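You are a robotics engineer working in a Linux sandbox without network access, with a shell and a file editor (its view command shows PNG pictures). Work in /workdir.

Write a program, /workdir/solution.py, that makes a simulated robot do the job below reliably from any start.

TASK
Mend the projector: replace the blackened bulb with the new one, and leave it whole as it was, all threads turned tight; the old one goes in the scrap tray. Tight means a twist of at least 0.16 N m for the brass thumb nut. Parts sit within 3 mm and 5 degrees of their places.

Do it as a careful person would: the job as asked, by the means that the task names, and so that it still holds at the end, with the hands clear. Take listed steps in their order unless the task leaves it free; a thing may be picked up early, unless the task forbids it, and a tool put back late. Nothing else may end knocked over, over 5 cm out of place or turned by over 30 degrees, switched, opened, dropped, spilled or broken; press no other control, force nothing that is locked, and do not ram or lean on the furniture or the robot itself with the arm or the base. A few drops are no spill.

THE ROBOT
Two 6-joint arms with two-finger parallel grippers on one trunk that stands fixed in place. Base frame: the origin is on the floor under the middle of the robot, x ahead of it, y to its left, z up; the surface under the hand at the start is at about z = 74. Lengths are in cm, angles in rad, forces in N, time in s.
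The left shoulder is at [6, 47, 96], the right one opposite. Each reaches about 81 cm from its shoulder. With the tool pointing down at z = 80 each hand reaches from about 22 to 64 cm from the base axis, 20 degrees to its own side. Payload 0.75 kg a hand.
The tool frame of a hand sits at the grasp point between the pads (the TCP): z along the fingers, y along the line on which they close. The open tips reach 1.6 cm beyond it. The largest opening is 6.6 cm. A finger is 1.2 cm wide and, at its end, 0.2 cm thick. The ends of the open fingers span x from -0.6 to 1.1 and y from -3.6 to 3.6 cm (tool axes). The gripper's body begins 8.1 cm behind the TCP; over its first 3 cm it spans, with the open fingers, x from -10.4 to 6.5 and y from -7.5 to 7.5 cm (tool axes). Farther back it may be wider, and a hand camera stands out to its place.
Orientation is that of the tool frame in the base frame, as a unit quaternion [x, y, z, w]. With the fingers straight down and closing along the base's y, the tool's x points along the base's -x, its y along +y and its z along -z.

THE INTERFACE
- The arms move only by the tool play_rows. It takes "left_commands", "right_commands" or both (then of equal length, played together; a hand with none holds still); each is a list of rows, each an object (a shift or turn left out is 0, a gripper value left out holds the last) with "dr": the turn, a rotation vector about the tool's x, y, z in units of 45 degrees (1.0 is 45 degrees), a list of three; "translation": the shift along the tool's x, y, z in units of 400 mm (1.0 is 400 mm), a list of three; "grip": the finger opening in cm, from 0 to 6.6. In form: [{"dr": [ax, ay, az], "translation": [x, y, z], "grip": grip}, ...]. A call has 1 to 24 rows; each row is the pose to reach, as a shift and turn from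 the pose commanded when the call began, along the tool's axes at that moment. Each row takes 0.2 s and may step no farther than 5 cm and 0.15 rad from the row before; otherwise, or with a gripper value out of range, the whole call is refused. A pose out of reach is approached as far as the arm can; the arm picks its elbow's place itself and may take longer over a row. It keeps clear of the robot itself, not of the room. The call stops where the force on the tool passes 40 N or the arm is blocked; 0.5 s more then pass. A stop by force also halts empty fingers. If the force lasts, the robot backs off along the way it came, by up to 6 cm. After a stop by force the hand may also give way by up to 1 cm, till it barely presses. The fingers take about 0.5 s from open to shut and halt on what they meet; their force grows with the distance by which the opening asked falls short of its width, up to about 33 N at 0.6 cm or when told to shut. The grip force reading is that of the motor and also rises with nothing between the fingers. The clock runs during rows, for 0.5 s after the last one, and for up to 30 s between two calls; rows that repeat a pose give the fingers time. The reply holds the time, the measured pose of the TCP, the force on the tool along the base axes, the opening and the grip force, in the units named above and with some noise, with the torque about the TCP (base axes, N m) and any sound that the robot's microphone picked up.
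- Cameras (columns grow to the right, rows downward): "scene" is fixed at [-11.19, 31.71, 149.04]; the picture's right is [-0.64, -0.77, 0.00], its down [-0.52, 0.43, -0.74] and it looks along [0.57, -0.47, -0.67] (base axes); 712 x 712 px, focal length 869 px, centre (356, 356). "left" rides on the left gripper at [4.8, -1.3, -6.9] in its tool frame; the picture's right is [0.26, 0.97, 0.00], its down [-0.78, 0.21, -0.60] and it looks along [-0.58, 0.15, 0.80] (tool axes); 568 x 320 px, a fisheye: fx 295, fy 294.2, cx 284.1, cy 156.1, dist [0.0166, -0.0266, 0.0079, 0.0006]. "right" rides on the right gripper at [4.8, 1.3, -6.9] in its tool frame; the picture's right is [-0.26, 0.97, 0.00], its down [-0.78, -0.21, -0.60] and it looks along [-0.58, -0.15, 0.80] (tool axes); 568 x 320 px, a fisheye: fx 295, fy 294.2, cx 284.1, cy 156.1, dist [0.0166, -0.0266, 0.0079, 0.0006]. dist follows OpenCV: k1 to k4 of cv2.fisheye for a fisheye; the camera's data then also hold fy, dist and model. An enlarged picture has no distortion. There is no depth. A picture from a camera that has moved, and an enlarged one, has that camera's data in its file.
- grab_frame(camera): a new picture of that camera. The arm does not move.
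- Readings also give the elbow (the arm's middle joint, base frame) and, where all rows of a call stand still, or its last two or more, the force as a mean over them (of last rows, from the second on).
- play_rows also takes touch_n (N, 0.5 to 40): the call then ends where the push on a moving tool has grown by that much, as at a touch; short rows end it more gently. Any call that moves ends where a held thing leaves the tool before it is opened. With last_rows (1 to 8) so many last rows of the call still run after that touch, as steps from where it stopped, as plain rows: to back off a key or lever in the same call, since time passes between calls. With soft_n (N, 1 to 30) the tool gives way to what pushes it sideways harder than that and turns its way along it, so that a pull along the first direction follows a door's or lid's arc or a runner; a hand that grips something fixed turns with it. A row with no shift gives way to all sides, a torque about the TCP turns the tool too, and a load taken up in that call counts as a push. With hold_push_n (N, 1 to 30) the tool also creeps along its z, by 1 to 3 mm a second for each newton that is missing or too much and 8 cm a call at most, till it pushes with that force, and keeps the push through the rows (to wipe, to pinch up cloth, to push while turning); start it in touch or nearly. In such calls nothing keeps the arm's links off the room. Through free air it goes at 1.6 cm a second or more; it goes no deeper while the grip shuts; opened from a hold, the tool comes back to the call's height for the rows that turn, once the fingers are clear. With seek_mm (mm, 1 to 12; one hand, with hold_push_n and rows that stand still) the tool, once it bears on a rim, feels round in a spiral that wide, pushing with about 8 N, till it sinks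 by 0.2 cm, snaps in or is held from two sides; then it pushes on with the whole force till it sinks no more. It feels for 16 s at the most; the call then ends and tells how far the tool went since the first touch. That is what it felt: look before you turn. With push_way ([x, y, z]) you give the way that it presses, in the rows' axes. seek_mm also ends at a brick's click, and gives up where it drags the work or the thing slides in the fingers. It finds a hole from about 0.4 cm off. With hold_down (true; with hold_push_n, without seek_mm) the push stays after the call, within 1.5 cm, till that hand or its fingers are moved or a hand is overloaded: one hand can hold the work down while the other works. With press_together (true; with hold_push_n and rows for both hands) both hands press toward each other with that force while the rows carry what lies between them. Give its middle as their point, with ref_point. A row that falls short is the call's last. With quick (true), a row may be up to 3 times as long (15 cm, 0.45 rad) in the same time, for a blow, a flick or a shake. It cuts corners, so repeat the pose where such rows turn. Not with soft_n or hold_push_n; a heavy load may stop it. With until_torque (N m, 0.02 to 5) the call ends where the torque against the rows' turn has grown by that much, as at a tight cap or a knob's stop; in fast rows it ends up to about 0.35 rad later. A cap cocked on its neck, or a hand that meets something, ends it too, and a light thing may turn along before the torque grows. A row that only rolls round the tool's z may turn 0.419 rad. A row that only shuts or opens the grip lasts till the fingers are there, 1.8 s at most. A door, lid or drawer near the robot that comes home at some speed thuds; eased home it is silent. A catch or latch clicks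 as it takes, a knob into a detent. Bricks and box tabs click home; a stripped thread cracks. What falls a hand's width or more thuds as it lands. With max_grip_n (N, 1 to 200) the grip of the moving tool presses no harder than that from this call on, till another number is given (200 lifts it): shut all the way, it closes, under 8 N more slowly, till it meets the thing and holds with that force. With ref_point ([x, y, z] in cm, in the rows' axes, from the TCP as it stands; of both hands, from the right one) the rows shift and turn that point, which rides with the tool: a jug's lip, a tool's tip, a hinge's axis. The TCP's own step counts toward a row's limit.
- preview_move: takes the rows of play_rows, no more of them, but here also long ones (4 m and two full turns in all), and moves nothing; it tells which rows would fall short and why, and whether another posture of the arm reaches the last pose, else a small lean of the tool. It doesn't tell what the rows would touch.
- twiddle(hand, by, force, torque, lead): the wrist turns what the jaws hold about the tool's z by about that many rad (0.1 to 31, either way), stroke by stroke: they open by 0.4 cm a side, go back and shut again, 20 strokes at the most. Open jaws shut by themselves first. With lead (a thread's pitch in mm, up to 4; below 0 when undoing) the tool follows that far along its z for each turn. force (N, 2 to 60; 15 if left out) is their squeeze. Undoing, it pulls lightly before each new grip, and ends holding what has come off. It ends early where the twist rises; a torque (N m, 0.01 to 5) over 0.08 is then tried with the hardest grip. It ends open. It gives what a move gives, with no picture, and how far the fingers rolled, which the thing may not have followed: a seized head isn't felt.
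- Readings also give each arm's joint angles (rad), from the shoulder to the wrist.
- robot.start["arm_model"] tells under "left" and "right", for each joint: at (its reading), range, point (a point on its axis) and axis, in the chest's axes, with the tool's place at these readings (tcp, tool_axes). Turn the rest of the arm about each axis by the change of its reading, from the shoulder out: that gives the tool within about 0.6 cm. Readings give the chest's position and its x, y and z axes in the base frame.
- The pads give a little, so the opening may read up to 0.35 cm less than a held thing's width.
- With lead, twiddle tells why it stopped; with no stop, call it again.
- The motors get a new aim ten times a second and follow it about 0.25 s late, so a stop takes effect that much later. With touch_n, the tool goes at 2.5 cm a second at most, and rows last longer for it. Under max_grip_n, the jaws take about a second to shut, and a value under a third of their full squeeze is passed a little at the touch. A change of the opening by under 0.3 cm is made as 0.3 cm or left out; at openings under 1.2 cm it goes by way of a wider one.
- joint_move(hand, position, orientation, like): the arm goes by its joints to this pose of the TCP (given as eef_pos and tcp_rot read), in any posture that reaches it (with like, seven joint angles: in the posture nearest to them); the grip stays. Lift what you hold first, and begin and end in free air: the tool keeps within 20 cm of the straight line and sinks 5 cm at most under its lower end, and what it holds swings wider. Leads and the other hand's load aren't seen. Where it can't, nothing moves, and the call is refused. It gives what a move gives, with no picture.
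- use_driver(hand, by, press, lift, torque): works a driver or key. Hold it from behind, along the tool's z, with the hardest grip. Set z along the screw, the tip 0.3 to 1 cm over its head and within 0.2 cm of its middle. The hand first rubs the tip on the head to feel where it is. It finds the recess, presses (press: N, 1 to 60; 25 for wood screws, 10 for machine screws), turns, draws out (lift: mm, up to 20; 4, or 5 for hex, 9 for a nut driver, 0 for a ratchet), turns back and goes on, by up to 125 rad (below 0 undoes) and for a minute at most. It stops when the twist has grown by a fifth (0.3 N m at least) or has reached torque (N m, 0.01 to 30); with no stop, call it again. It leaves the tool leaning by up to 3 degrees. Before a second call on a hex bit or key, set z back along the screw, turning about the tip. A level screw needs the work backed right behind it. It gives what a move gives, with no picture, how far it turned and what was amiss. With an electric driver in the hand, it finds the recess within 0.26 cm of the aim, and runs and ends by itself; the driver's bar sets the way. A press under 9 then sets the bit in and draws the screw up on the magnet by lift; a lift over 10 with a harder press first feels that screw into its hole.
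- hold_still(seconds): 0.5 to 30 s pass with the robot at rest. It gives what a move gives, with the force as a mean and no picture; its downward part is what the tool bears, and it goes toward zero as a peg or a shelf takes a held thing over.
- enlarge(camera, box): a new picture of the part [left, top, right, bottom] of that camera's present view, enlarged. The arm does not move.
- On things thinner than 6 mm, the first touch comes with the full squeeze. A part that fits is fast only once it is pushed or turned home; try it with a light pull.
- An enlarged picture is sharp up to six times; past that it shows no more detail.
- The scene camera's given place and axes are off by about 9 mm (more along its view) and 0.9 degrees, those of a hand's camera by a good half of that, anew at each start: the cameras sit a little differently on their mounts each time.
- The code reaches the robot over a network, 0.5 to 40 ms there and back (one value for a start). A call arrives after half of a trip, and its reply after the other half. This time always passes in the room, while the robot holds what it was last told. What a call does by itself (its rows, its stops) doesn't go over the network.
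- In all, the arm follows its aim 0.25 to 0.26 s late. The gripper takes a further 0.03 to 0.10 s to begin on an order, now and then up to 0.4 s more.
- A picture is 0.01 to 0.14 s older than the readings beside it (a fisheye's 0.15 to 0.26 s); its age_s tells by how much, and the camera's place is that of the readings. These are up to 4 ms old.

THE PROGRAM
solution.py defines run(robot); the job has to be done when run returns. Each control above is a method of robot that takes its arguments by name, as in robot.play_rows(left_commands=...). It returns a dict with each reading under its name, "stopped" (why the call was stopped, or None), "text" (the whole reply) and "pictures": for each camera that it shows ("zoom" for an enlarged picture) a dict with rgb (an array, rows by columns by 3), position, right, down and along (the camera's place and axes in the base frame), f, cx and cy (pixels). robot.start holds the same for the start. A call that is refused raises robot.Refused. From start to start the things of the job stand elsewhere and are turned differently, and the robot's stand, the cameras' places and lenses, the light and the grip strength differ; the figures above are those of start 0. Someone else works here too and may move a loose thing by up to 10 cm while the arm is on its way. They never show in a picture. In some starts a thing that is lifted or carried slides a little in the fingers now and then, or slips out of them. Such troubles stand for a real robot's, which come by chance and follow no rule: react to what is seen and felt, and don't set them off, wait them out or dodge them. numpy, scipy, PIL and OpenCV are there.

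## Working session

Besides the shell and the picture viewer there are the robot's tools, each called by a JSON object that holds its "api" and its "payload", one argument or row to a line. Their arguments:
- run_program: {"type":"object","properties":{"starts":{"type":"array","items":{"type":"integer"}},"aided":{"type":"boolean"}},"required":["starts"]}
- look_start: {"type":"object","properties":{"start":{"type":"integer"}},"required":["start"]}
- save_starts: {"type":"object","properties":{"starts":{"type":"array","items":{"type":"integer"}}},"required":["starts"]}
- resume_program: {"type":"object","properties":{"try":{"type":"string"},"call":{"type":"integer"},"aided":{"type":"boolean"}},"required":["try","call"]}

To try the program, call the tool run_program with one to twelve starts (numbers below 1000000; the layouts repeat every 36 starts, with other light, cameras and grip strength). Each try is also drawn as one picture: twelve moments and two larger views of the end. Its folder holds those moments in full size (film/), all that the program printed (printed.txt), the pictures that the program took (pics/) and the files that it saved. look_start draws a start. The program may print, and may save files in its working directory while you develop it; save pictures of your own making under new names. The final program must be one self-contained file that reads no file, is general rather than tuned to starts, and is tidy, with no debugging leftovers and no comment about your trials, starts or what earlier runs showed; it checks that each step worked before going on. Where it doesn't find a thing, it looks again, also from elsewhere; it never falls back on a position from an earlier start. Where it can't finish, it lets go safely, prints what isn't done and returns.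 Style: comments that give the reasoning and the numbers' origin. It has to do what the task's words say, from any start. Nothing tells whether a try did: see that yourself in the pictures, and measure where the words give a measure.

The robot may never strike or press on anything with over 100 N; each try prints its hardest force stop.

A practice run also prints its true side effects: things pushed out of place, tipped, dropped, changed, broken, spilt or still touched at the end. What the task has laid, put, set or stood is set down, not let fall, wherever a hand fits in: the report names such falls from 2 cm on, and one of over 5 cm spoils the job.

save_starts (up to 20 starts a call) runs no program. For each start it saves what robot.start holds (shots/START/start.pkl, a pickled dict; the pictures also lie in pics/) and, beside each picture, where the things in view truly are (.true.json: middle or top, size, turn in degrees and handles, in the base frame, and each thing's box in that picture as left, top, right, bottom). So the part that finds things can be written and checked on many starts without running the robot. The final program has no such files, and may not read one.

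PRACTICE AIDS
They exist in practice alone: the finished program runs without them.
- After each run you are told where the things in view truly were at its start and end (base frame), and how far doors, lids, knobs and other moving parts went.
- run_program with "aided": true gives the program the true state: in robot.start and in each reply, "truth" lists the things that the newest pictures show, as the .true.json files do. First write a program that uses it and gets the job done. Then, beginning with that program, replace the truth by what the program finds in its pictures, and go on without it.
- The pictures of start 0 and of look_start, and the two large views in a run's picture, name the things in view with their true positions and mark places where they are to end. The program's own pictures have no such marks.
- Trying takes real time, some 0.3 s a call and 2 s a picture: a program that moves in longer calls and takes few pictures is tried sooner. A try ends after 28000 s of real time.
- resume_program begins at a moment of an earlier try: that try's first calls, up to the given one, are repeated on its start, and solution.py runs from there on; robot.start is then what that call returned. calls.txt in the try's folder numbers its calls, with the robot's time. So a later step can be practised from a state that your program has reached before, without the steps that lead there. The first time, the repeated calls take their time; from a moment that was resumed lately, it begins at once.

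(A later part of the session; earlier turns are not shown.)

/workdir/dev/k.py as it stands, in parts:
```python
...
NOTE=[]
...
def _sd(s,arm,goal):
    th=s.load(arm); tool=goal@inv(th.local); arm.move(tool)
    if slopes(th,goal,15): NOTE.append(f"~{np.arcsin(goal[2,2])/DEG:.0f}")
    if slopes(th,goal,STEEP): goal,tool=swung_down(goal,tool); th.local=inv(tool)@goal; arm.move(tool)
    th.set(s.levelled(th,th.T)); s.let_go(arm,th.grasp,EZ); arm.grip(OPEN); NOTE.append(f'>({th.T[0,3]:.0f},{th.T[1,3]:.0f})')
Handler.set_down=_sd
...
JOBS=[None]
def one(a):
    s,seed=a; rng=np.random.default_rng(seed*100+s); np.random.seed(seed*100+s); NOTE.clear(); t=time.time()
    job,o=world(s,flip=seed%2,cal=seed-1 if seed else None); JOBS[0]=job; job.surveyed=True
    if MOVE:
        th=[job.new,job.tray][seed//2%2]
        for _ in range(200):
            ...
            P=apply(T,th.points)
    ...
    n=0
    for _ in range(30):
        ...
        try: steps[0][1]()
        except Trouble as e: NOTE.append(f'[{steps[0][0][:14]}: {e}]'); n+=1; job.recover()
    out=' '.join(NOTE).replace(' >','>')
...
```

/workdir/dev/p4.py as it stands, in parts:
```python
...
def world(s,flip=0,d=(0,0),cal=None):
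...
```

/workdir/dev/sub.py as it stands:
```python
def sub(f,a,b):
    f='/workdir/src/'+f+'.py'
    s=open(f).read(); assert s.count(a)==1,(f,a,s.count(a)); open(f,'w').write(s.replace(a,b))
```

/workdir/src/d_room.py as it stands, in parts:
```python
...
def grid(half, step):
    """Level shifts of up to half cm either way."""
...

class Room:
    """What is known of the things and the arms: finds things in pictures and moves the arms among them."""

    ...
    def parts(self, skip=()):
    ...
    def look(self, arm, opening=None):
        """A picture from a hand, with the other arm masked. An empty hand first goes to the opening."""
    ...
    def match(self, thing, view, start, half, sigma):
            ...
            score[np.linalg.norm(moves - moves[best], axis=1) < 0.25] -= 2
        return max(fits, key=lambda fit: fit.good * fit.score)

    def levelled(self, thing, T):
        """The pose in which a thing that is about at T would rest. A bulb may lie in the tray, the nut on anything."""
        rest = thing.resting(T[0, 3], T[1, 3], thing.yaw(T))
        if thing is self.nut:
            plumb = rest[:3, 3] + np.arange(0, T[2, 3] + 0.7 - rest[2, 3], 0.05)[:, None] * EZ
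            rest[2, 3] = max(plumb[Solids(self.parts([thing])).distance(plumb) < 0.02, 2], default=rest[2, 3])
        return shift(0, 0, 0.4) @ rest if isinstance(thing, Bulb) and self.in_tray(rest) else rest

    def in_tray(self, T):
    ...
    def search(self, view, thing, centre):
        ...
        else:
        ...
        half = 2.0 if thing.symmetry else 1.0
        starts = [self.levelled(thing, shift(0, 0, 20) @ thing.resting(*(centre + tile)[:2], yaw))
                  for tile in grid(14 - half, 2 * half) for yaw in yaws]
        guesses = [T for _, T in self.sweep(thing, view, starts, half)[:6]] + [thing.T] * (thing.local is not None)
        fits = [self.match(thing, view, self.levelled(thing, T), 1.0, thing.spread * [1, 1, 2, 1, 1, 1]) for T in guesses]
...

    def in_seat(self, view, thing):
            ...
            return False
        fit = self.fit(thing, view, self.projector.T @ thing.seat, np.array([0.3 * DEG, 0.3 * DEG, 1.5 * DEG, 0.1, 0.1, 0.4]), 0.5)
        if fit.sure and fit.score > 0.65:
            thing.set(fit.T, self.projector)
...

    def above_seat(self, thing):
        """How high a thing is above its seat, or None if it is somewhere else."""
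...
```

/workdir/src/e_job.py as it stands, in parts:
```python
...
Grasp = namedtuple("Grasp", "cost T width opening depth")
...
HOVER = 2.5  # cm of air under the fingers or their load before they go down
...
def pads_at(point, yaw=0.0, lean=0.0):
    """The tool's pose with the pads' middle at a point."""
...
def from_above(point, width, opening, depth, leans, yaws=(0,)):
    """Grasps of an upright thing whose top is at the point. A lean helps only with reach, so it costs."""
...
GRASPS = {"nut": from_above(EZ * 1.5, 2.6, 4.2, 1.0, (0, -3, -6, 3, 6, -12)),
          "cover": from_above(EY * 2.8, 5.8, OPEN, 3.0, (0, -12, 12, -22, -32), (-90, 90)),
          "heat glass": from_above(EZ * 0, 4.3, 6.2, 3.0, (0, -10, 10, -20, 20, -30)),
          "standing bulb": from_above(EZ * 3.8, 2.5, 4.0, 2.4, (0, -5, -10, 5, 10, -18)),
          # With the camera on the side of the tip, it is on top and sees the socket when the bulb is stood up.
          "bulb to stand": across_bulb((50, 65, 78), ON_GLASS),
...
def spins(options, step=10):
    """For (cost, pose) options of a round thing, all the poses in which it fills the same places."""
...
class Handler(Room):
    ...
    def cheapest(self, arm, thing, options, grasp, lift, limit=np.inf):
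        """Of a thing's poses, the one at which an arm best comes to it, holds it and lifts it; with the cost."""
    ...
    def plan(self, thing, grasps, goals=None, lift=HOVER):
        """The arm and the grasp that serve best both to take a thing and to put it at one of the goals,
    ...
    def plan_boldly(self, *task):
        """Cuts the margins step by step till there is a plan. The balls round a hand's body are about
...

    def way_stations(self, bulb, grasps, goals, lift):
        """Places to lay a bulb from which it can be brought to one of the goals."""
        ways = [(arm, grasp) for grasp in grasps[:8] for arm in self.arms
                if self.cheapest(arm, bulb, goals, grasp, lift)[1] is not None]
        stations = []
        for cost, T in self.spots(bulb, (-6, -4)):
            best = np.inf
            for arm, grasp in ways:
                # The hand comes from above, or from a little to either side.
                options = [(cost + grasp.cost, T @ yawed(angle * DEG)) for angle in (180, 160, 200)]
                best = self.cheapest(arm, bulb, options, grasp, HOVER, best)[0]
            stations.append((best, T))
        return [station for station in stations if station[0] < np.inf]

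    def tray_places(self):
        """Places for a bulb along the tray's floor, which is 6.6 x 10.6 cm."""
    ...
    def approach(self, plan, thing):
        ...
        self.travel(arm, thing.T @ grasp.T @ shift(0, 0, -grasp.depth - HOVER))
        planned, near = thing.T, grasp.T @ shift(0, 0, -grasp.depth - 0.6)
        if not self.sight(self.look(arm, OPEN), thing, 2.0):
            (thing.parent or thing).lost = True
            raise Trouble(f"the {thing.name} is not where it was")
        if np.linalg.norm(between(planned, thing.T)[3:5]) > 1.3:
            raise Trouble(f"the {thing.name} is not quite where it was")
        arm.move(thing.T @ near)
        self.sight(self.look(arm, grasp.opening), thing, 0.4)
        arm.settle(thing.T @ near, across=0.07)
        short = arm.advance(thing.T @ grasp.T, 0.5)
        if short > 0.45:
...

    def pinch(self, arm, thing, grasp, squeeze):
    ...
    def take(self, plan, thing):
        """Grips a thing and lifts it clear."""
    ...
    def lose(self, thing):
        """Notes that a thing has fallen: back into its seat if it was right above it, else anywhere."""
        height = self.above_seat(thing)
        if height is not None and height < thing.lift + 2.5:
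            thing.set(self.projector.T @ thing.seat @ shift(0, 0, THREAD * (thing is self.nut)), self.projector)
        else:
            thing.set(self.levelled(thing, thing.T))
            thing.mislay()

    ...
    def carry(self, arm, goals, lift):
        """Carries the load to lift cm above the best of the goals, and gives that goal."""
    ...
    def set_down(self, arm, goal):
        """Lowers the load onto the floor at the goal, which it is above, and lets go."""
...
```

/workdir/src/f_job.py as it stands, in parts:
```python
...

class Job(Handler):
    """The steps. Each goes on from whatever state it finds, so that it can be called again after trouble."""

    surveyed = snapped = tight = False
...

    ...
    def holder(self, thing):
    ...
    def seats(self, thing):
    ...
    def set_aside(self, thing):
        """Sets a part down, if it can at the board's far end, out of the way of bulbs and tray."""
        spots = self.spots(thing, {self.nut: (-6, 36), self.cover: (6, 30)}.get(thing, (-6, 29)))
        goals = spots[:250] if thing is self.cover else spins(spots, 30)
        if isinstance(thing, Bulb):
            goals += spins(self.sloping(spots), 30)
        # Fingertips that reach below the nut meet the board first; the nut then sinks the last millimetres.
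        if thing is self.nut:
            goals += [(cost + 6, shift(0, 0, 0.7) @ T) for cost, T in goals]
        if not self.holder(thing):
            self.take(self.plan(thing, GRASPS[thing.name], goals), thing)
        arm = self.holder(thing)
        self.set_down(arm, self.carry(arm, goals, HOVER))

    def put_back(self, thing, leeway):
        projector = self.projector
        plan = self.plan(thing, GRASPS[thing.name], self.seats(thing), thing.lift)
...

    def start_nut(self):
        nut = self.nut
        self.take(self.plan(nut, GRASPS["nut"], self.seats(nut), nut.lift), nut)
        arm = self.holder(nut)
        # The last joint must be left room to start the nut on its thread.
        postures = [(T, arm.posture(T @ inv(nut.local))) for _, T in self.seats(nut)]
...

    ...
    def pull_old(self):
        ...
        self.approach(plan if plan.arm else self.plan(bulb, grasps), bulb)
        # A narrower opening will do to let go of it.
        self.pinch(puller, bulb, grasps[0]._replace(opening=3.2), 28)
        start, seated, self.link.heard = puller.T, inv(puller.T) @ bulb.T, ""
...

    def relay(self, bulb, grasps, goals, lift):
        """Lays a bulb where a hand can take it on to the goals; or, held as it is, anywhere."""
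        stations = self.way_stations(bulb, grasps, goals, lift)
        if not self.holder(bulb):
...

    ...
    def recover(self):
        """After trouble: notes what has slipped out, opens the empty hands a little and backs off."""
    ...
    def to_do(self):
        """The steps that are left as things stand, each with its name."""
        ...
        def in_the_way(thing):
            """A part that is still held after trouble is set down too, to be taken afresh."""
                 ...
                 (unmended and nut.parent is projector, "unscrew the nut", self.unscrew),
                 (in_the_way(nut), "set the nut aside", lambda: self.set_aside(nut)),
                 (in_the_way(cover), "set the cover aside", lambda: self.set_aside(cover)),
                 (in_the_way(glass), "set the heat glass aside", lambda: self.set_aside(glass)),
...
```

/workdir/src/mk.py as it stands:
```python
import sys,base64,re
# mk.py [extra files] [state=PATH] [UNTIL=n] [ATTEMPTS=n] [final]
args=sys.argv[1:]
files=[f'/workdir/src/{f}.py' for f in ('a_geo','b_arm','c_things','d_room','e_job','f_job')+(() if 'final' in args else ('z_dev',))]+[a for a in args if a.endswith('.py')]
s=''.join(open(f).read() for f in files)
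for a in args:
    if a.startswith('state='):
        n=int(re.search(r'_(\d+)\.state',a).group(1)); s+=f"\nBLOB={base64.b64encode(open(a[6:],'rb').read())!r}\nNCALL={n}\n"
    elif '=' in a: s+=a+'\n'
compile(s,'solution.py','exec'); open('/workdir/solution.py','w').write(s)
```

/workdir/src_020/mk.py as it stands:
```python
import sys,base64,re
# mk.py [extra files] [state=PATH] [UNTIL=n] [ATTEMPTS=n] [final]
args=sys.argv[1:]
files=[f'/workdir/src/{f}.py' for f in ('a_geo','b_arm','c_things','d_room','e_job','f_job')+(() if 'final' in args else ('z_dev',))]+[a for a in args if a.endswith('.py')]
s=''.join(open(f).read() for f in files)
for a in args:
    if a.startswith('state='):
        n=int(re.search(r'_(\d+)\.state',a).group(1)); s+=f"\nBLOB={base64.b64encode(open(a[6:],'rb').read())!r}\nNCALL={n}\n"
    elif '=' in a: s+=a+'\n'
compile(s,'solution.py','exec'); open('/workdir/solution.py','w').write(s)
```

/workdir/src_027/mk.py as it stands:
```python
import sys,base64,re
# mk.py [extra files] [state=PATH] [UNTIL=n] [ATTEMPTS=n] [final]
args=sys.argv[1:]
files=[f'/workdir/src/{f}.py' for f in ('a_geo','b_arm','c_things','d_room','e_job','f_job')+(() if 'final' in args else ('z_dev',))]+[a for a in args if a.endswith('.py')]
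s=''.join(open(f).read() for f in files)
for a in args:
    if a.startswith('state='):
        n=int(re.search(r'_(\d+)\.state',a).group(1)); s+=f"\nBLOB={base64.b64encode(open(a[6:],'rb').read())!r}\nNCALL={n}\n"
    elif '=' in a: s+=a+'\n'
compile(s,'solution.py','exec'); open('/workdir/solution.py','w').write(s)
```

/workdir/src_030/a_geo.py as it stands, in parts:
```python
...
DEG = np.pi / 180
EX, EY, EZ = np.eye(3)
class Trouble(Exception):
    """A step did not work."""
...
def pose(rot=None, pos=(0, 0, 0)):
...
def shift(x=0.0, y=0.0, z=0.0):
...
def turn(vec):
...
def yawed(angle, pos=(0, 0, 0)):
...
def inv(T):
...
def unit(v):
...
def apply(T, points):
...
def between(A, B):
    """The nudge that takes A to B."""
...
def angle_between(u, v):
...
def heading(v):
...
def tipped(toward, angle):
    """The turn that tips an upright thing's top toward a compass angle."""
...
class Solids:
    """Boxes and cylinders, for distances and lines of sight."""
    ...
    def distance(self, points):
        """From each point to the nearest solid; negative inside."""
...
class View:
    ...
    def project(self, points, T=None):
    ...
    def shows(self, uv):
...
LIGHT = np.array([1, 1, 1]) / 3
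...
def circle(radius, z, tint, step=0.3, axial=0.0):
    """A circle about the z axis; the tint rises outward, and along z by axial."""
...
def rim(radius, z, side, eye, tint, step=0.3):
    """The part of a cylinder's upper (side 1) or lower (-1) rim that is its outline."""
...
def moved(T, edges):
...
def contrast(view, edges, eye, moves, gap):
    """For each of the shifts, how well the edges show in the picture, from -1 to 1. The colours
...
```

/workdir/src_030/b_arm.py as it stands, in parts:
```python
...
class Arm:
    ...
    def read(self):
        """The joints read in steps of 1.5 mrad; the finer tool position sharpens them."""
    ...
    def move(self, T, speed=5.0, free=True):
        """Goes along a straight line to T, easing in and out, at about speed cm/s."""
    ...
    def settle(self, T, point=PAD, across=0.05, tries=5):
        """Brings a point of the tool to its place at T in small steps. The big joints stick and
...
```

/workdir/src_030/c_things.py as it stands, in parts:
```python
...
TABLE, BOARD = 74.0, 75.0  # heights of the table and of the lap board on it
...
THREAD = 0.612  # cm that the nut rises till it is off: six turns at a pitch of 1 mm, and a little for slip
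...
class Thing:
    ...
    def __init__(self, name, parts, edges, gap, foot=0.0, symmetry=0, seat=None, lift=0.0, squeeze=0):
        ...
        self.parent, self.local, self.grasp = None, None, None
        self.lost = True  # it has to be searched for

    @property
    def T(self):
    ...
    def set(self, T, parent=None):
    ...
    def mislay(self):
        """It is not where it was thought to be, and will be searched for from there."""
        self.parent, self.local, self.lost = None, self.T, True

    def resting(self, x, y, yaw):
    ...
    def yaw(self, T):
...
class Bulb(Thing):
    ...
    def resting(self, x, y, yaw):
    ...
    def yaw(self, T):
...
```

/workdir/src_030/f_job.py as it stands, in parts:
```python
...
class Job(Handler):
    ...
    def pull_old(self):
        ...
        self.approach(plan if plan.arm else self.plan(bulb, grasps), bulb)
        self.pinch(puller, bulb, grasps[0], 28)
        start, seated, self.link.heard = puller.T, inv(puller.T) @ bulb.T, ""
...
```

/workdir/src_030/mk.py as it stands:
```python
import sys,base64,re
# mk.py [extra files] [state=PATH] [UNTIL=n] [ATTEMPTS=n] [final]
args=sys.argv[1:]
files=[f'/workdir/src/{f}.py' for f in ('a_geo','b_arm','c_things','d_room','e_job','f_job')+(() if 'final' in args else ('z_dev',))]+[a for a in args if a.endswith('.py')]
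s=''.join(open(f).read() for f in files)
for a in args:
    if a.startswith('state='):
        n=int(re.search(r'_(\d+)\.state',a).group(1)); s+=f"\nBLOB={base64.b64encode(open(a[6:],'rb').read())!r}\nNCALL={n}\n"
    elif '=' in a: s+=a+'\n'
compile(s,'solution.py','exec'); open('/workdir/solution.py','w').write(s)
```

```bash
cd /workdir && sed -n 1,120p src/a_geo.py | grep -v '^$' ; grep -n "def contrast" -A22 src/a_geo.py; grep -n "def circle" -A8 src/a_geo.py; grep -n "def cylinder_outline" -A8 src/a_geo.py; sed -n 20,50p dev/v.py; cat dev/crops.py
```

```text
"""Changes the bulb of a slide projector.
Steps: unscrew the thumb nut; set nut, cover and heat glass aside; pull the blackened bulb while
the other hand holds the projector down, and lay it in the tray; stand the new bulb in the socket
and press it till it clicks; put glass and cover back; turn the nut tight.
The joints' readings are off by degrees, so each arm is first calibrated against the cover's
louvres, and each thing is located by the hand's own camera just before the hand acts on it.
All poses are 4 x 4 matrices in cm. The world frame has its origin on the floor under the
projector's stud, y toward the lens and z up, as the projector stood at the beginning.
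The things' dimensions were measured in calibrated pictures of them.
"""
import itertools
from collections import Counter, namedtuple
import cv2
import numpy as np
from scipy.optimize import least_squares
from scipy.spatial.distance import cdist
from scipy.spatial.transform import Rotation
DEG = np.pi / 180
EX, EY, EZ = np.eye(3)
class Trouble(Exception):
    """A step did not work."""
# ------------------------------------------------------------------ geometry
def pose(rot=None, pos=(0, 0, 0)):
    T = np.eye(4)
    if rot is not None:
        T[:3, :3] = rot
    T[:3, 3] = pos
    return T
def shift(x=0.0, y=0.0, z=0.0):
    return pose(None, (x, y, z))
def turn(vec):
    return cv2.Rodrigues(np.asarray(vec, float))[0]
def yawed(angle, pos=(0, 0, 0)):
    return pose(turn(EZ * angle), pos)
def inv(T):
    return pose(T[:3, :3].T, -T[:3, :3].T @ T[:3, 3])
def rotvec(R):
    return Rotation.from_matrix(R).as_rotvec()
def unit(v):
    v = np.asarray(v, float)
    return v / (np.linalg.norm(v, axis=-1, keepdims=True) + 1e-12)
def apply(T, points):
    return np.asarray(points, float) @ T[:3, :3].T + T[:3, 3]
def nearest_rotation(M):
    u, _, vt = np.linalg.svd(M)
    return u @ vt
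def nudge(T, x):
    """T turned by x[:3] about its own origin and shifted by x[3:], in the outer axes."""
    return pose(turn(x[:3]) @ T[:3, :3], T[:3, 3] + x[3:])
def between(A, B):
    """The nudge that takes A to B."""
    return np.r_[rotvec(B[:3, :3] @ A[:3, :3].T), B[:3, 3] - A[:3, 3]]
def angle_between(u, v):
    return np.arccos(np.clip(unit(u) @ unit(v), -1, 1))
def angle_about(axis, u, v):
    """The turn about an axis that takes u toward v."""
    return np.arctan2(np.linalg.det([axis, u, v]), u @ v - (u @ axis) * (v @ axis))
def heading(v):
    return np.arctan2(v[1], v[0])
def tool_down(yaw=0.0, lean=0.0):
    """Fingers down; the camera looks toward the compass angle yaw. A positive lean swings
    the wrist that way too, so that the camera, which then is on top, looks more steeply down."""
    return turn(EZ * yaw) @ np.diag([-1.0, 1.0, -1.0]) @ turn(EY * lean)
def tipped(toward, angle):
    """The turn that tips an upright thing's top toward a compass angle."""
    return turn(np.array([-np.sin(toward), np.cos(toward), 0]) * angle)
def box(x0, x1, y0, y1, z0, z1):
    return shift((x0 + x1) / 2, (y0 + y1) / 2, (z0 + z1) / 2), ((x1 - x0) / 2, (y1 - y0) / 2, (z1 - z0) / 2), False
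def cylinder(radius, z0, z1, y=0.0):
    return shift(0, y, (z0 + z1) / 2), (radius, radius, (z1 - z0) / 2), True
def placed(T, parts):
    return [(T @ at, half, is_round) for at, half, is_round in parts]
272:def contrast(view, edges, eye, moves, gap):
273-    """For each of the shifts, how well the edges show in the picture, from -1 to 1. The colours
274-    are compared gap cm to either side, so a match holds within about that distance."""
275-    if len(edges) == 0:
276-        return np.zeros(len(moves))
277-    across = unit(np.cross(edges[:, 3:6], eye[:3, 3] - edges[:, :3]))
278-    across *= np.sign((across * edges[:, 6:9]).sum(1, keepdims=True)) * gap
279-    # Seen at a slant, a level gap looks narrower.
280-    across *= np.clip(np.abs((unit(across) * unit(edges[:, 6:9])).sum(1, keepdims=True)), 0.6, 1)
281-    high, low = (view.project(edges[:, :3] + s * across + moves[:, None], eye) for s in (1, -1))
282-    change = np.log(view.colour(high) / view.colour(low))
283-    rise = np.where(edges[:, 9:].any(1), (change * edges[:, 9:]).sum(2), 0.6 * np.abs(change).mean(2) - 0.03)
284-    return (np.tanh(rise / 0.15) * (view.shows(high) & view.shows(low))).mean(1)
285-
286-
287-def find_edges(view, edges, eye, reach):
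288-    """Looks across each sample, up to reach pixels either way, for the picture's edge.
289-    Gives the edge points, the search directions, which were found and which were in view."""
290-    P = edges[:, :3]
291-    u = view.project(P, eye)
292-    t = unit(view.project(P + 0.02 * edges[:, 3:6], eye) - u)
293-    n = np.stack([-t[:, 1], t[:, 0]], 1)
294-    n *= np.where(((view.project(P + 0.02 * edges[:, 6:9], eye) - u) * n).sum(1, keepdims=True) < 0, -1, 1)
219:def circle(radius, z, tint, step=0.3, axial=0.0):
220-    """A circle about the z axis; the tint rises outward, and along z by axial."""
221-    a = np.linspace(0, 2 * np.pi, max(12, int(2 * np.pi * radius / step)), endpoint=False)
222-    out = np.stack([np.cos(a), np.sin(a), 0 * a], 1)
223-    return samples(out * radius + EZ * z, out[:, [1, 0, 2]] * [-1, 1, 0], out + EZ * axial, tint)
224-
225-
226-def facing(edges, eye):
227-    """Which samples on a cylinder about the z axis lie on its side toward the eye."""
246:def cylinder_outline(radius, z0, z1, eye, tint, step=0.3):
247-    return np.vstack([rim(radius, z1, 1, eye, tint, step), rim(radius, z0, -1, eye, tint, step),
248-                      flanks(radius, z0, z1, eye, tint, step)])
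249-
250-
251-def box_outline(x0, x1, y0, y1, z0, z1, eye, tint, step, bevel=0.0, trim=0.3):
252-    """The outline of a box seen from above: the top's edge, which may be rounded, at its far
253-    sides and the foot's at its near sides. The tint rises outward."""
254-    corners = np.array([(x0, y0, 0), (x1, y0, 0), (x1, y1, 0), (x0, y1, 0)], float)
                a=Arm.__new__(Arm); a.lens=v; a.width=e['width']; a.mount=e['mount']; v.mask=a.finger_mask()
        out[k]=v
    return out
def bright(v,g=0.6): return (255*(v.raw/255.)**g).astype(np.uint8)
def draw(im,v,P,col=(0,255,255),s=1,r=1,T=None):
    for u in v.project(P,T):
        if np.all(np.abs(u)<5000): cv2.circle(im,tuple(int(x) for x in (u+.5)*s*16-8),int(r*16),col,-1,cv2.LINE_AA,4)
def sheet(ims,cols,name='a',q=88):
    h=max(i.shape[0] for i in ims); w=max(i.shape[1] for i in ims); rows=(len(ims)+cols-1)//cols
    S=np.zeros((rows*h,cols*w,3),np.uint8)
    for k,i in enumerate(ims): S[k//cols*h:k//cols*h+i.shape[0],k%cols*w:k%cols*w+i.shape[1]]=i
    Image.fromarray(S).save(f'/workdir/pics/{name}.jpg',quality=q)
def label(im,t): cv2.putText(im,str(t),(3,13),0,0.45,(0,255,0),1,cv2.LINE_AA); return im
class FakeRobot:
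    class Refused(Exception): pass
    def __init__(s,n): s.start=pickle.load(open(f'/workdir/shots/{n}/start.pkl','rb'))
def truths(s):
    T={}
    for c in ['scene','left','right']:
        for t in json.load(open(f'/workdir/shots/{s}/pics/000_{c}.true.json'))['things']:
            if 'centre' in t: T[t['name']]=t
    return T
def crops(run,name,calls=None,n=8,half=36,pred=lambda t:True):
    s=int(run.split('start')[1]); o=np.array(truths(s%36)['brass thumb nut']['centre'])*[1,1,0]; out=[]
    for v in shots(run).values():
        for t in v.truth or []:
            if name in t['name'] and 'centre' in t and pred(t):
                p=np.array(t['centre'])-o; u=v.project(p[None])[0]
                if half<u[0]<568-half and half<u[1]<320-half and not v.mask[int(u[1]),int(u[0])] and np.linalg.norm(p-v.T[:3,3])<30:
                    c=bright(v,0.8)[int(u[1])-half:int(u[1])+half,int(u[0])-half:int(u[0])+half]
                    out.append(label(cv2.resize(c,(180,180),interpolation=cv2.INTER_CUBIC),f"{v.call} t{t['tilt']} d{np.linalg.norm(p-v.T[:3,3]):.0f}"))
    return out[:n]
ims=crops('030_start133','nut',pred=lambda t:t['tilt']>150)+crops('030_start120','nut',pred=lambda t:t['tilt']>50)+crops('030_start127','nut',pred=lambda t:t['centre'][2]<77)
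```

```bash
cd /workdir && cat > /tmp/e4.py <<'EOF'
exec(open('dev/sub.py').read())
sub('f_job','''        # A narrower opening will do to let go of it.
        self.pinch(puller, bulb, grasps[0]._replace(opening=3.2), 28)''','''        self.pinch(puller, bulb, grasps[0], 28)''')
sub('c_things','''        self.lost = True  # it has to be searched for
''','''        self.lost = True  # it has to be searched for
        self.fell = False
''')
sub('c_things','''        """It is not where it was thought to be, and will be searched for from there."""
        self.parent, self.local, self.lost = None, self.T, True''','''        """It has got away from where it was thought to be, and will be searched for from there."""
        self.parent, self.local, self.lost, self.fell = None, self.T, True, True''')
sub('d_room','''        return max(fits, key=lambda fit: fit.good * fit.score)

    def levelled(self, thing, T):
        """The pose in which a thing that is about at T would rest. A bulb may lie in the tray, the nut on anything."""
        rest = thing.resting(T[0, 3], T[1, 3], thing.yaw(T))
        if thing is self.nut:
            plumb = rest[:3, 3] + np.arange(0, T[2, 3] + 0.7 - rest[2, 3], 0.05)[:, None] * EZ
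            rest[2, 3] = max(plumb[Solids(self.parts([thing])).distance(plumb) < 0.02, 2], default=rest[2, 3])
        return shift(0, 0, 0.4) @ rest if isinstance(thing, Bulb) and self.in_tray(rest) else rest
''','''        fit = max(fits, key=lambda fit: fit.good * fit.score)
        if thing is self.nut and thing.fell and wrong_way_round(view, fit.T):
            fit.T = fit.T @ pose(turn(EY * np.pi), EZ * 1.5)
        return fit

    def levelled(self, thing, T):
        """The pose in which a thing that is about at T would rest. A bulb may lie in the tray. The nut
        may lie on anything; on its foot, on its head or, if it is tilted by over 60 degrees, on its rim."""
        if thing is not self.nut:
            rest = thing.resting(T[0, 3], T[1, 3], thing.yaw(T))
            return shift(0, 0, 0.4) @ rest if isinstance(thing, Bulb) and self.in_tray(rest) else rest
        axis, (x, y, z) = T[:3, 2], apply(T, 0.75 * EZ)
        aim, height = (axis * [1, 1, 0], 1.3) if abs(axis[2]) < 0.5 else (axis * EZ, 0.75)
        plumb = np.array([x, y, 0]) + np.arange(TABLE - 2, z, 0.05)[:, None] * EZ
        ground = max(plumb[Solids(self.parts([thing])).distance(plumb) < 0.02, 2], default=TABLE)
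        R = turn(unit(np.cross(axis, aim)) * angle_between(axis, aim)) @ T[:3, :3]
        return pose(R, (x, y, ground + height)) @ shift(0, 0, -0.75)
''')
sub('d_room','''class Room:''','''def wrong_way_round(view, T):
    """Whether a picture shows that the nut at T has head and foot swapped. Only the hole in its foot tells
    them apart; a sheen on its head reaches a contrast of up to 0.7."""
    sight = unit(apply(inv(T), view.T[:3, 3]))[2]
    hole = moved(T, circle(0.33, 1.5 * (sight > 0), LIGHT))
    if abs(sight) < 0.4 or not view.shows(view.project(hole[:, :3])).all():
        return False
    score = contrast(view, hole, view.T, grid(0.2, 0.1), 0.2).max()
    return score > 0.85 if sight > 0 else score < 0.7


class Room:''')
sub('d_room','''        starts = [self.levelled(thing, shift(0, 0, 20) @ thing.resting(*(centre + tile)[:2], yaw))
                  for tile in grid(14 - half, 2 * half) for yaw in yaws]
''','''        starts = [thing.resting(*(centre + tile)[:2], yaw) for tile in grid(14 - half, 2 * half) for yaw in yaws]
        if thing is self.nut and thing.fell:
            starts += [T @ pose(tipped(toward * DEG, np.pi / 2)) for T in starts for toward in range(0, 180, 20)]
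        starts = [self.levelled(thing, shift(0, 0, 20) @ T) for T in starts]
''')
sub('d_room','''        fit = self.fit(thing, view, self.projector.T @ thing.seat, np.array([0.3 * DEG, 0.3 * DEG, 1.5 * DEG, 0.1, 0.1, 0.4]), 0.5)
''','''        seat, sigma = self.projector.T @ thing.seat, np.array([0.3 * DEG, 0.3 * DEG, 1.5 * DEG, 0.1, 0.1, 0.3])
        fit = max((self.fit(thing, view, shift(0, 0, z) @ seat, sigma, 0.3) for z in (0, 0.4, 0.8)), key=lambda fit: fit.good * fit.score)
''')
sub('e_job','''        """Notes that a thing has fallen: back into its seat if it was right above it, else anywhere."""
        height = self.above_seat(thing)
        if height is not None and height < thing.lift + 2.5:
            thing.set(self.projector.T @ thing.seat @ shift(0, 0, THREAD * (thing is self.nut)), self.projector)
''','''        """Notes that a thing has fallen: back into its seat if it was right above it, else anywhere.
        The nut may bounce off the stud."""
        height = self.above_seat(thing)
        if thing is not self.nut and height is not None and height < thing.lift + 2.5:
            thing.set(self.projector.T @ thing.seat, self.projector)
''')
sub('e_job','''        if np.linalg.norm(between(planned, thing.T)[3:5]) > 1.3:
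            raise Trouble(f"the {thing.name} is not quite where it was")
        arm.move(thing.T @ near)
        self.sight(self.look(arm, grasp.opening), thing, 0.4)
        arm.settle(thing.T @ near, across=0.07)
''','''        arm.move(near())
        self.sight(self.look(arm, grasp.opening), thing, 0.4)
        arm.settle(near(), across=0.07)
''')
sub('e_job','''        planned, near = thing.T, grasp.T @ shift(0, 0, -grasp.depth - 0.6)
        if not self.sight''','''        planned = thing.T

        def near():
            change = between(planned, thing.T)
            if np.linalg.norm(change[3:5]) > 1.3 or np.linalg.norm(change[:3]) > 20 * DEG:
                raise Trouble(f"the {thing.name} does not lie quite as it did")
            return thing.T @ grasp.T @ shift(0, 0, -grasp.depth - 0.6)

        if not self.sight''')
sub('e_job','''          "cover": from_above(''','''          "fallen nut": [Grasp(0.0, pads_at(EZ * 0.75, 0, lean * DEG) @ shift(0, 0, 0.15), 2.6, 3.7, 1.6) for lean in range(0, 360, 15)],
          "cover": from_above(''')
sub('f_job','''        # Fingertips that reach below the nut meet the board first; the nut then sinks the last millimetres.
        if thing is self.nut:
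            goals += [(cost + 6, shift(0, 0, 0.7) @ T) for cost, T in goals]
        if not self.holder(thing):
            self.take(self.plan(thing, GRASPS[thing.name], goals), thing)
''','''        if thing is self.nut:
            # Fingertips that reach below the nut meet the board first; the nut then sinks the last millimetres.
            goals += [(cost + 6, shift(0, 0, 0.7) @ T) for cost, T in goals]
            # If it has fallen and cannot be stood up in one go, it is put on its rim, with its head toward the left arm.
            lying = [(cost + 25, T @ yawed(heading(self.arms[0].shoulder - T[:3, 3])) @ pose(turn(EY * np.pi / 2))) for cost, T in spots]
            goals += spins([(cost, self.levelled(thing, shift(0, 0, 1) @ T)) for cost, T in lying], 30)
        if not self.holder(thing):
            self.take(self.plan_boldly(thing, GRASPS["fallen nut" if thing is self.nut else thing.name], goals), thing)
''')
sub('f_job','''        self.take(self.plan(nut, GRASPS["nut"], self.seats(nut), nut.lift), nut)
        arm = self.holder(nut)
''','''        _, arm, _ = plan = self.plan(nut, GRASPS["nut"], self.seats(nut), nut.lift)
        if arm is None:
            return self.set_aside(nut)
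        self.take(plan, nut)
''')
EOF
python3 /tmp/e4.py && python3 src/mk.py && cat > /tmp/d2.py <<'EOF'
exec(open('/workdir/dev/k2.py').read())
def one(k):
    rng=np.random.default_rng(k); s=k%36; job,o=world(s,cal=0); JOBS[0]=job; job.surveyed=True; job.snapped=True; NOTE.clear(); t=time.time()
    job.old.set(job.tray_places()[0][1]); job.new.set(job.projector.T@job.new.seat,job.projector); nut=job.nut
    while True:
        x,y=rng.normal(0,9,2); tilt=[0,90,180,90][k%4]
        T=job.levelled(nut,pose(tipped(rng.uniform(0,6.28),tilt*DEG)@turn(EZ*rng.uniform(0,6.28)),(x,y,95)))
        if Solids(job.parts([nut])).distance(apply(T,nut.points)).min()>-0.05 and -17<x<15: break
    nut.set(T); job.leaflet_x=max(job.leaflet_x,x+3.5); n=0
    for _ in range(8):
        steps=job.to_do()
        if not steps or n>1: break
        try: steps[0][1]()
        except Trouble as e: NOTE.append(f'[{steps[0][0][:14]}: {e}]'); n+=1; job.recover()
    return f'{k} t{tilt} {T[:3,3].round()} {"FAIL " if steps else ""}{time.time()-t:.0f}s '+' '.join(NOTE).replace(' >','>')
from multiprocessing import Pool
with Pool(2) as p:
    for l in p.imap(one,range(int(sys.argv[1]),int(sys.argv[2]))): print(l,flush=True)
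EOF
OMP_NUM_THREADS=1 timeout 560 python3 /tmp/d2.py 0 36 | cut -c1-150
```

```text
0 t0 [ 1. -1. 89.] 1s nut:L
1 t90 [ 3.  7. 81.] FAIL 1s [put the nut on: neither hand can get at the nut] [put the nut on: neither hand can get at the nut]
2 t180 [ 2. -5. 76.] 10s nut:R>(-7,-12) nut:L>(7,33) nut:L>(-6,36) nut:L
3 t90 [-8. 30. 76.] 4s nut:L>(-6,36) nut:L
4 t0 [-15.  -0.  74.] 1s nut:R
5 t90 [ 7. 15. 90.] 4s nut:L>(-6,36) nut:L
6 t180 [ 9. 16. 76.] FAIL 31s nut:L>(-3,36) nut:L>(-6,36) nut:L>(-6,36) nut:L>(-6,36) nut:L>(-6,36) nut:L>(-6,36) nut:L>(-6,36) nut:L>(-6,36)
7 t90 [ 0.  3. 91.] 5s nut:R>(-13,9) nut:L
8 t0 [-16. -12.  74.] 3s nut:R>(-12,-6) nut:R
9 t90 [-7.  2. 76.] 7s nut:L>(-6,36) nut:L
10 t180 [-2.  1. 91.] FAIL 20s nut:L>(-6,36) nut:L>(-6,36) nut:L>(-6,36) nut:L>(-6,36) nut:L>(-6,36) nut:L>(-6,36) nut:L>(-6,36) nut:L>(-6,36)
11 t90 [ 0. 12. 89.] 5s nut:L>(-6,36) nut:L
12 t0 [ 15. -11.  74.] 3s nut:R>(-14,6) nut:L
13 t90 [12.  3. 75.] FAIL 1s [put the nut on: neither hand can get at the nut] [put the nut on: neither hand can get at the nut]
14 t180 [ 6. -9. 76.] 8s nut:R>(-14,-6) nut:L>(-6,36) nut:L
15 t90 [-13.  -8.  75.] FAIL 13s nut:L>(-6,36) nut:L>(-6,36) nut:L>(-6,36) nut:L>(-6,36) nut:L>(-6,36) nut:L>(-6,36) nut:L>(-6,36) nut:L>(-6,36)
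16 t0 [ 1. -8. 77.] 1s nut:L
17 t90 [10.  3. 76.] FAIL 13s nut:L>(-6,36) nut:L>(-6,36) nut:L>(-6,36) nut:L>(-6,36) nut:L>(-6,36) nut:L>(-6,36) nut:L>(-6,36) nut:L>(-6,36)
18 t180 [ -4. -10.  76.] 6s nut:L>(-7,36) nut:L>(-6,36) nut:L
19 t90 [ 6.  4. 76.] FAIL 1s [put the nut on: neither hand can get at the nut] [put the nut on: neither hand can get at the nut]
20 t0 [ 4. -4. 75.] 5s nut:L>(-6,36) nut:L
21 t90 [-15. -14.  75.] 4s nut:R>(-12,12) nut:L
22 t180 [-13. -11.  75.] FAIL 17s nut:L>(-7,36) nut:L>(-6,36) nut:L>(-6,36) nut:L>(-6,36) nut:L>(-6,36) nut:L>(-6,36) nut:L>(-6,36) nut:L>(-6,36)
23 t90 [ 7.  7. 76.] FAIL 10s [put the nut on: neither hand can get at the nut] nut:L>(-6,36) nut:L>(-6,36) nut:L>(-6,36) nut:L>(-6,36) nut:L>(-6,36) 
24 t0 [12.  3. 74.] 0s nut:L
25 t90 [ 9. -2. 76.] 7s nut:L>(-6,36) nut:L>(-6,36) nut:L
26 t180 [12. -4. 75.] FAIL 15s nut:R>(7,-6) nut:R>(-7,-9) nut:R>(-7,-9) nut:R>(-7,-9) nut:R>(-7,-9) nut:R>(-7,-9) nut:R>(-7,-9) nut:R>(-7,-9)
27 t90 [11.  7. 75.] FAIL 1s [put the nut on: neither hand can get at the nut] [put the nut on: neither hand can get at the nut]
28 t0 [-11.   1.  74.] 1s nut:L
29 t90 [-4.  0. 81.] 6s nut:L>(-6,36) nut:L
30 t180 [14.  7. 75.] FAIL 15s nut:L>(-6,36) nut:L>(-6,36) nut:L>(-6,36) nut:L>(-6,36) nut:L>(-6,36) nut:L>(-6,36) nut:L>(-6,36) nut:L>(-6,36)
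31 t90 [ 7.  2. 76.] FAIL 1s [put the nut on: neither hand can get at the nut] [put the nut on: neither hand can get at the nut]
32 t0 [ 8.  7. 75.] 3s nut:L>(-6,36) nut:L
33 t90 [ 4. -5. 76.] FAIL 1s [put the nut on: neither hand can get at the nut] [put the nut on: neither hand can get at the nut]
34 t180 [ -0. -11.  78.] 8s nut:L>(-6,36) nut:L>(-6,36) nut:L
35 t90 [13.  0. 75.] 5s nut:L>(7,36) nut:L>(-6,36) nut:L
```

```bash
cd /workdir && cat > /tmp/e5.py <<'EOF'
exec(open('dev/sub.py').read())
sub('e_job','''    def way_stations(self, bulb, grasps, goals, lift):
        """Places to lay a bulb from which it can be brought to one of the goals."""
        ways = [(arm, grasp) for grasp in grasps[:8] for arm in self.arms
                if self.cheapest(arm, bulb, goals, grasp, lift)[1] is not None]
        stations = []
        for cost, T in self.spots(bulb, (-6, -4)):
            best = np.inf
            for arm, grasp in ways:
                # The hand comes from above, or from a little to either side.
                options = [(cost + grasp.cost, T @ yawed(angle * DEG)) for angle in (180, 160, 200)]
                best = self.cheapest(arm, bulb, options, grasp, HOVER, best)[0]
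''','''    def way_stations(self, thing, places, grasps, goals, lift):
        """Those of the places where a thing may lie from which it can be brought on to one of the goals."""
        ways = [(arm, grasp) for grasp in grasps for arm in self.arms if self.cheapest(arm, thing, goals, grasp, lift)[1] is not None]
        stations = []
        for cost, T in places:
            best = np.inf
            for arm, grasp in ways:
                # The hand comes from above, or from a little to either side.
                options = [(cost + grasp.cost, T @ yawed(angle * DEG)) for angle in (180, 160, 200)]
                best = self.cheapest(arm, thing, options, grasp, HOVER, best)[0]
''')
sub('f_job','''self.way_stations(bulb, grasps, goals, lift)''','''self.way_stations(bulb, self.spots(bulb, (-6, -4)), grasps[:8], goals, lift)''')
sub('f_job','''            # If it has fallen and cannot be stood up in one go, it is put on its rim, with its head toward the left arm.
            lying = [(cost + 25, T @ yawed(heading(self.arms[0].shoulder - T[:3, 3])) @ pose(turn(EY * np.pi / 2))) for cost, T in spots]
            goals += spins([(cost, self.levelled(thing, shift(0, 0, 1) @ T)) for cost, T in lying], 30)
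        if not self.holder(thing):
            self.take(self.plan_boldly(thing, GRASPS["fallen nut" if thing is self.nut else thing.name], goals), thing)
''','''        if not self.holder(thing):
            self.take(self.plan_boldly(thing, GRASPS[thing.name], goals), thing)
''')
sub('f_job','''        if thing is self.nut:
            # Fingertips that reach below the nut meet the board first; the nut then sinks the last millimetres.
''','''        # Fingertips that reach below the nut meet the board first; the nut then sinks the last millimetres.
        if thing is self.nut:
''')
sub('f_job','''    def put_back(self''','''    def pick_up_nut(self):
        """Stands a fallen nut on its foot at a free place or, if it cannot be turned so far in one go, on its rim."""
        nut, grasps = self.nut, GRASPS["fallen nut"]
        spots = self.spots(nut, PARKING["nut"])
        goals = spins(spots, 30)
        plan = self.plan(nut, grasps, goals)
        if plan.arm is None:
            on_rim = [(cost, T @ pose(turn(EY * np.pi / 2), (-0.75, 0, 1.3))) for cost, T in spins(spots[::2], 45)]
            goals = spins(self.way_stations(nut, on_rim, grasps, goals, HOVER), 30)
            plan = self.plan_boldly(nut, grasps, goals)
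        self.take(plan, nut)
        self.set_down(plan.arm, self.carry(plan.arm, goals, HOVER))

    def put_back(self''')
sub('f_job','''            return self.set_aside(nut)
''','''            return self.pick_up_nut()
''')
sub('f_job','''        """Sets a part down, if it can at the board's far end, out of the way of bulbs and tray."""
        spots = self.spots(thing, {self.nut: (-6, 36), self.cover: (6, 30)}.get(thing, (-6, 29)))
''','''        spots = self.spots(thing, PARKING.get(thing.name, (-6, 29)))
''')
sub('f_job','''

class Job(Handler):''','''# The parts wait at the board's far end if they can, out of the way of bulbs and tray.
PARKING = {"nut": (-6, 36), "cover": (6, 30), "heat glass": (-6, 29)}


class Job(Handler):''')
sub('f_job','''                 (in_the_way(nut), "set the nut aside", lambda: self.set_aside(nut)),
''','''                 (in_the_way(nut), "set the nut aside", (lambda: self.set_aside(nut)) if self.holder(nut) else self.pick_up_nut),
''')
EOF
python3 /tmp/e5.py && python3 src/mk.py && sed -n 1,14p src/f_job.py && OMP_NUM_THREADS=1 timeout 560 python3 /tmp/d2.py 0 36 | cut -c1-120 | grep -v " t0 "
```

```text
# ------------------------------------------------------------------ the job

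STROKE = 2.85  # the last joint turns the nut between these readings, plus and minus
TIGHT = 0.16  # N m, as the task asks
ON_NUT = np.array([0, 0, 0.55])  # where the pads are to be, from the foot of the nut, which is 1.5 cm high
# The parts wait at the board's far end if they can, out of the way of bulbs and tray.
PARKING = {"nut": (-6, 36), "cover": (6, 30), "heat glass": (-6, 29)}


class Job(Handler):
    """The steps. Each goes on from whatever state it finds, so that it can be called again after trouble."""

1 t90 [ 3.  7. 81.] FAIL 16s [put the nut on: neither hand can get at the nut] [put the nut on: neither hand can get at 
2 t180 [ 2. -5. 76.] FAIL 18s [put the nut on: neither hand can get at the nut] [put the nut on: neither hand can get at
3 t90 [-8. 30. 76.] 3s nut:L>(-6,36) nut:L
5 t90 [ 7. 15. 90.] 3s nut:L>(-6,36) nut:L
6 t180 [ 9. 16. 76.] FAIL 37s nut:L>(-5,37) nut:L>(-6,36) nut:L>(-6,36) nut:L>(-6,36) nut:L>(-6,36) nut:L>(-6,36) nut:L>
7 t90 [ 0.  3. 91.] 4s nut:R>(-13,9) nut:L
9 t90 [-7.  2. 76.] 7s nut:L>(-6,36) nut:L
10 t180 [-2.  1. 91.] 16s nut:L>(-5,37) nut:L>(-6,36) nut:L
11 t90 [ 0. 12. 89.] 5s nut:L>(-6,36) nut:L
13 t90 [12.  3. 75.] FAIL 23s [put the nut on: neither hand can get at the nut] [put the nut on: neither hand can get at
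14 t180 [ 6. -9. 76.] 17s nut:R>(-14,-10) nut:L>(-6,36) nut:L
15 t90 [-13.  -8.  75.] 14s nut:L>(-6,35) nut:L>(-6,36) nut:L
17 t90 [10.  3. 76.] 14s nut:L>(-6,35) nut:L>(-6,36) nut:L
18 t180 [ -4. -10.  76.] 17s nut:L>(-7,35) nut:L>(-6,36) nut:L
19 t90 [ 6.  4. 76.] FAIL 21s [put the nut on: neither hand can get at the nut] [put the nut on: neither hand can get at
21 t90 [-15. -14.  75.] 4s nut:R>(-12,12) nut:L
22 t180 [-13. -11.  75.] 20s nut:L>(-4,34) nut:L>(-6,36) nut:L
23 t90 [ 7.  7. 76.] 23s [put the nut on: neither hand can get at the nut] nut:L>(-4,37) nut:L>(-6,36) nut:L
25 t90 [ 9. -2. 76.] 15s nut:L>(-6,35) nut:L>(-6,36) nut:L
26 t180 [12. -4. 75.] FAIL 20s [put the nut on: neither hand can get at the nut] [put the nut on: neither hand can get a
27 t90 [11.  7. 75.] FAIL 21s [put the nut on: neither hand can get at the nut] [put the nut on: neither hand can get at
29 t90 [-4.  0. 81.] 6s nut:L>(-6,36) nut:L
30 t180 [14.  7. 75.] 17s nut:L>(2,37) nut:L>(-6,36) nut:L
31 t90 [ 7.  2. 76.] FAIL 22s [put the nut on: neither hand can get at the nut] [put the nut on: neither hand can get at
33 t90 [ 4. -5. 76.] FAIL 19s [put the nut on: neither hand can get at the nut] [put the nut on: neither hand can get at
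34 t180 [ -0. -11.  78.] 17s nut:L>(-7,35) nut:L>(-6,36) nut:L
35 t90 [13.  0. 75.] 14s nut:L>(-6,35) nut:L>(-6,36) nut:L
```

```bash
cd /workdir && cat > /tmp/e6.py <<'EOF'
exec(open('dev/sub.py').read())
sub('f_job','''        """Stands a fallen nut on its foot at a free place or, if it cannot be turned so far in one go, on its rim."""
        nut, grasps = self.nut, GRASPS["fallen nut"]
        spots = self.spots(nut, PARKING["nut"])
        goals = spins(spots, 30)
        plan = self.plan(nut, grasps, goals)
        if plan.arm is None:
            on_rim = [(cost, T @ pose(turn(EY * np.pi / 2), (-0.75, 0, 1.3))) for cost, T in spins(spots[::2], 45)]
            goals = spins(self.way_stations(nut, on_rim, grasps, goals, HOVER), 30)
            plan = self.plan_boldly(nut, grasps, goals)
        self.take(plan, nut)
''','''        """Brings a fallen nut to a free place: onto its foot if it can be turned so far in one go, else onto
        its rim so that the next go will do it, else any way up."""
        nut, grasps = self.nut, GRASPS["fallen nut"]
        spots = self.spots(nut, (-6, 26))[::2]
        on_foot = spins(spots, 30)
        on_rim = [(cost + 20, T @ pose(turn(EY * np.pi / 2), (-0.75, 0, 1.3))) for cost, T in spins(spots, 45)]
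        on_head = [(cost + 40, T @ pose(turn(EY * np.pi), (0, 0, 1.5))) for cost, T in spots]
        stations = self.way_stations(nut, on_rim, grasps, on_foot, HOVER)
        goals = on_foot + spins(stations + [(cost + 20, T) for cost, T in on_rim + on_head], 30)
        plan = self.plan_boldly(nut, grasps, goals)
        self.take(plan, nut)
''')
sub('f_job','''# The parts wait at the board's far end if they can, out of the way of bulbs and tray.
PARKING = {"nut": (-6, 36), "cover": (6, 30), "heat glass": (-6, 29)}
''','')
sub('f_job','''        spots = self.spots(thing, PARKING.get(thing.name, (-6, 29)))
''','''        """Sets a part down, if it can at the board's far end, out of the way of bulbs and tray."""
        spots = self.spots(thing, {self.nut: (-6, 36), self.cover: (6, 30)}.get(thing, (-6, 29)))
''')
EOF
python3 /tmp/e6.py && python3 src/mk.py && sed -i "s/NOTE.append(f'>({th.T\[0,3\]:.0f},{th.T\[1,3\]:.0f})')/NOTE.append(f'>({th.T[0,3]:.0f},{th.T[1,3]:.0f})'+('' if th is not s.nut or th.T[2,2]>.5 else 'rim' if th.T[2,2]>-.5 else 'head'))/" dev/k.py && OMP_NUM_THREADS=1 timeout 570 python3 /tmp/d2.py 0 32 | cut -c1-120 | grep -v " t0 "
```

```text
1 t90 [ 3.  7. 81.] FAIL 11s [put the nut on: neither hand can get at the nut] [put the nut on: neither hand can get at 
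2 t180 [ 2. -5. 76.] 31s nut:R>(-7,-6)head nut:R>(-6,-10)rim nut:L>(-2,37)rim nut:L>(-7,27) nut:L
3 t90 [-8. 30. 76.] 9s nut:L>(-7,27) nut:L
5 t90 [ 7. 15. 90.] 9s nut:L>(-7,27) nut:L
6 t180 [ 9. 16. 76.] FAIL 71s nut:L>(-7,27)head nut:L>(-8,29)rim nut:L>(-7,27) nut:L>(-7,27) nut:L>(-7,27) nut:L>(-7,27)
7 t90 [ 0.  3. 91.] 9s nut:R>(-13,-3) nut:L
9 t90 [-7.  2. 76.] 15s nut:L [put the nut on: the left arm has no free way to [-7.1 28.2 78.9]]>(-6,36) nut:L
10 t180 [-2.  1. 91.] 18s nut:L>(-7,28)rim nut:L>(-7,27) nut:L
11 t90 [ 0. 12. 89.] 10s nut:L>(-7,27) nut:L
13 t90 [12.  3. 75.] FAIL 15s [put the nut on: neither hand can get at the nut] [put the nut on: neither hand can get at
14 t180 [ 6. -9. 76.] 20s nut:R>(-12,-4)rim nut:L>(-7,27) nut:L
15 t90 [-13.  -8.  75.] 15s nut:L>(-7,29)rim nut:L>(-5,27) nut:L
17 t90 [10.  3. 76.] 16s nut:L>(5,29)rim nut:L>(-7,27) nut:L
18 t180 [ -4. -10.  76.] 21s nut:L>(-8,26)rim nut:L>(-7,27) nut:L
19 t90 [ 6.  4. 76.] FAIL 14s [put the nut on: neither hand can get at the nut] [put the nut on: neither hand can get at
21 t90 [-15. -14.  75.] 8s nut:R>(-12,3) nut:L
22 t180 [-13. -11.  75.] 21s nut:L>(-7,28)rim nut:L>(-7,27) nut:L
23 t90 [ 7.  7. 76.] 23s [put the nut on: neither hand can get at the nut] nut:L>(-7,31)rim nut:L>(-7,27) nut:L
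25 t90 [ 9. -2. 76.] 18s nut:L>(-7,26)rim nut:L>(-7,27) nut:L
26 t180 [12. -4. 75.] 31s nut:R>(-12,-9)head nut:R>(-12,-16)rim nut:R>(-8,-5)rim nut:R>(6,-6) nut:R
27 t90 [11.  7. 75.] FAIL 15s [put the nut on: neither hand can get at the nut] [put the nut on: neither hand can get at
29 t90 [-4.  0. 81.] 13s nut:L [put the nut on: the left arm has no free way to [-6.9 28.2 78.9]]>(-6,36) nut:L
30 t180 [14.  7. 75.] 20s nut:L>(5,37)rim nut:L>(-7,27) nut:L
31 t90 [ 7.  2. 76.] FAIL 15s [put the nut on: neither hand can get at the nut] [put the nut on: neither hand can get at
```

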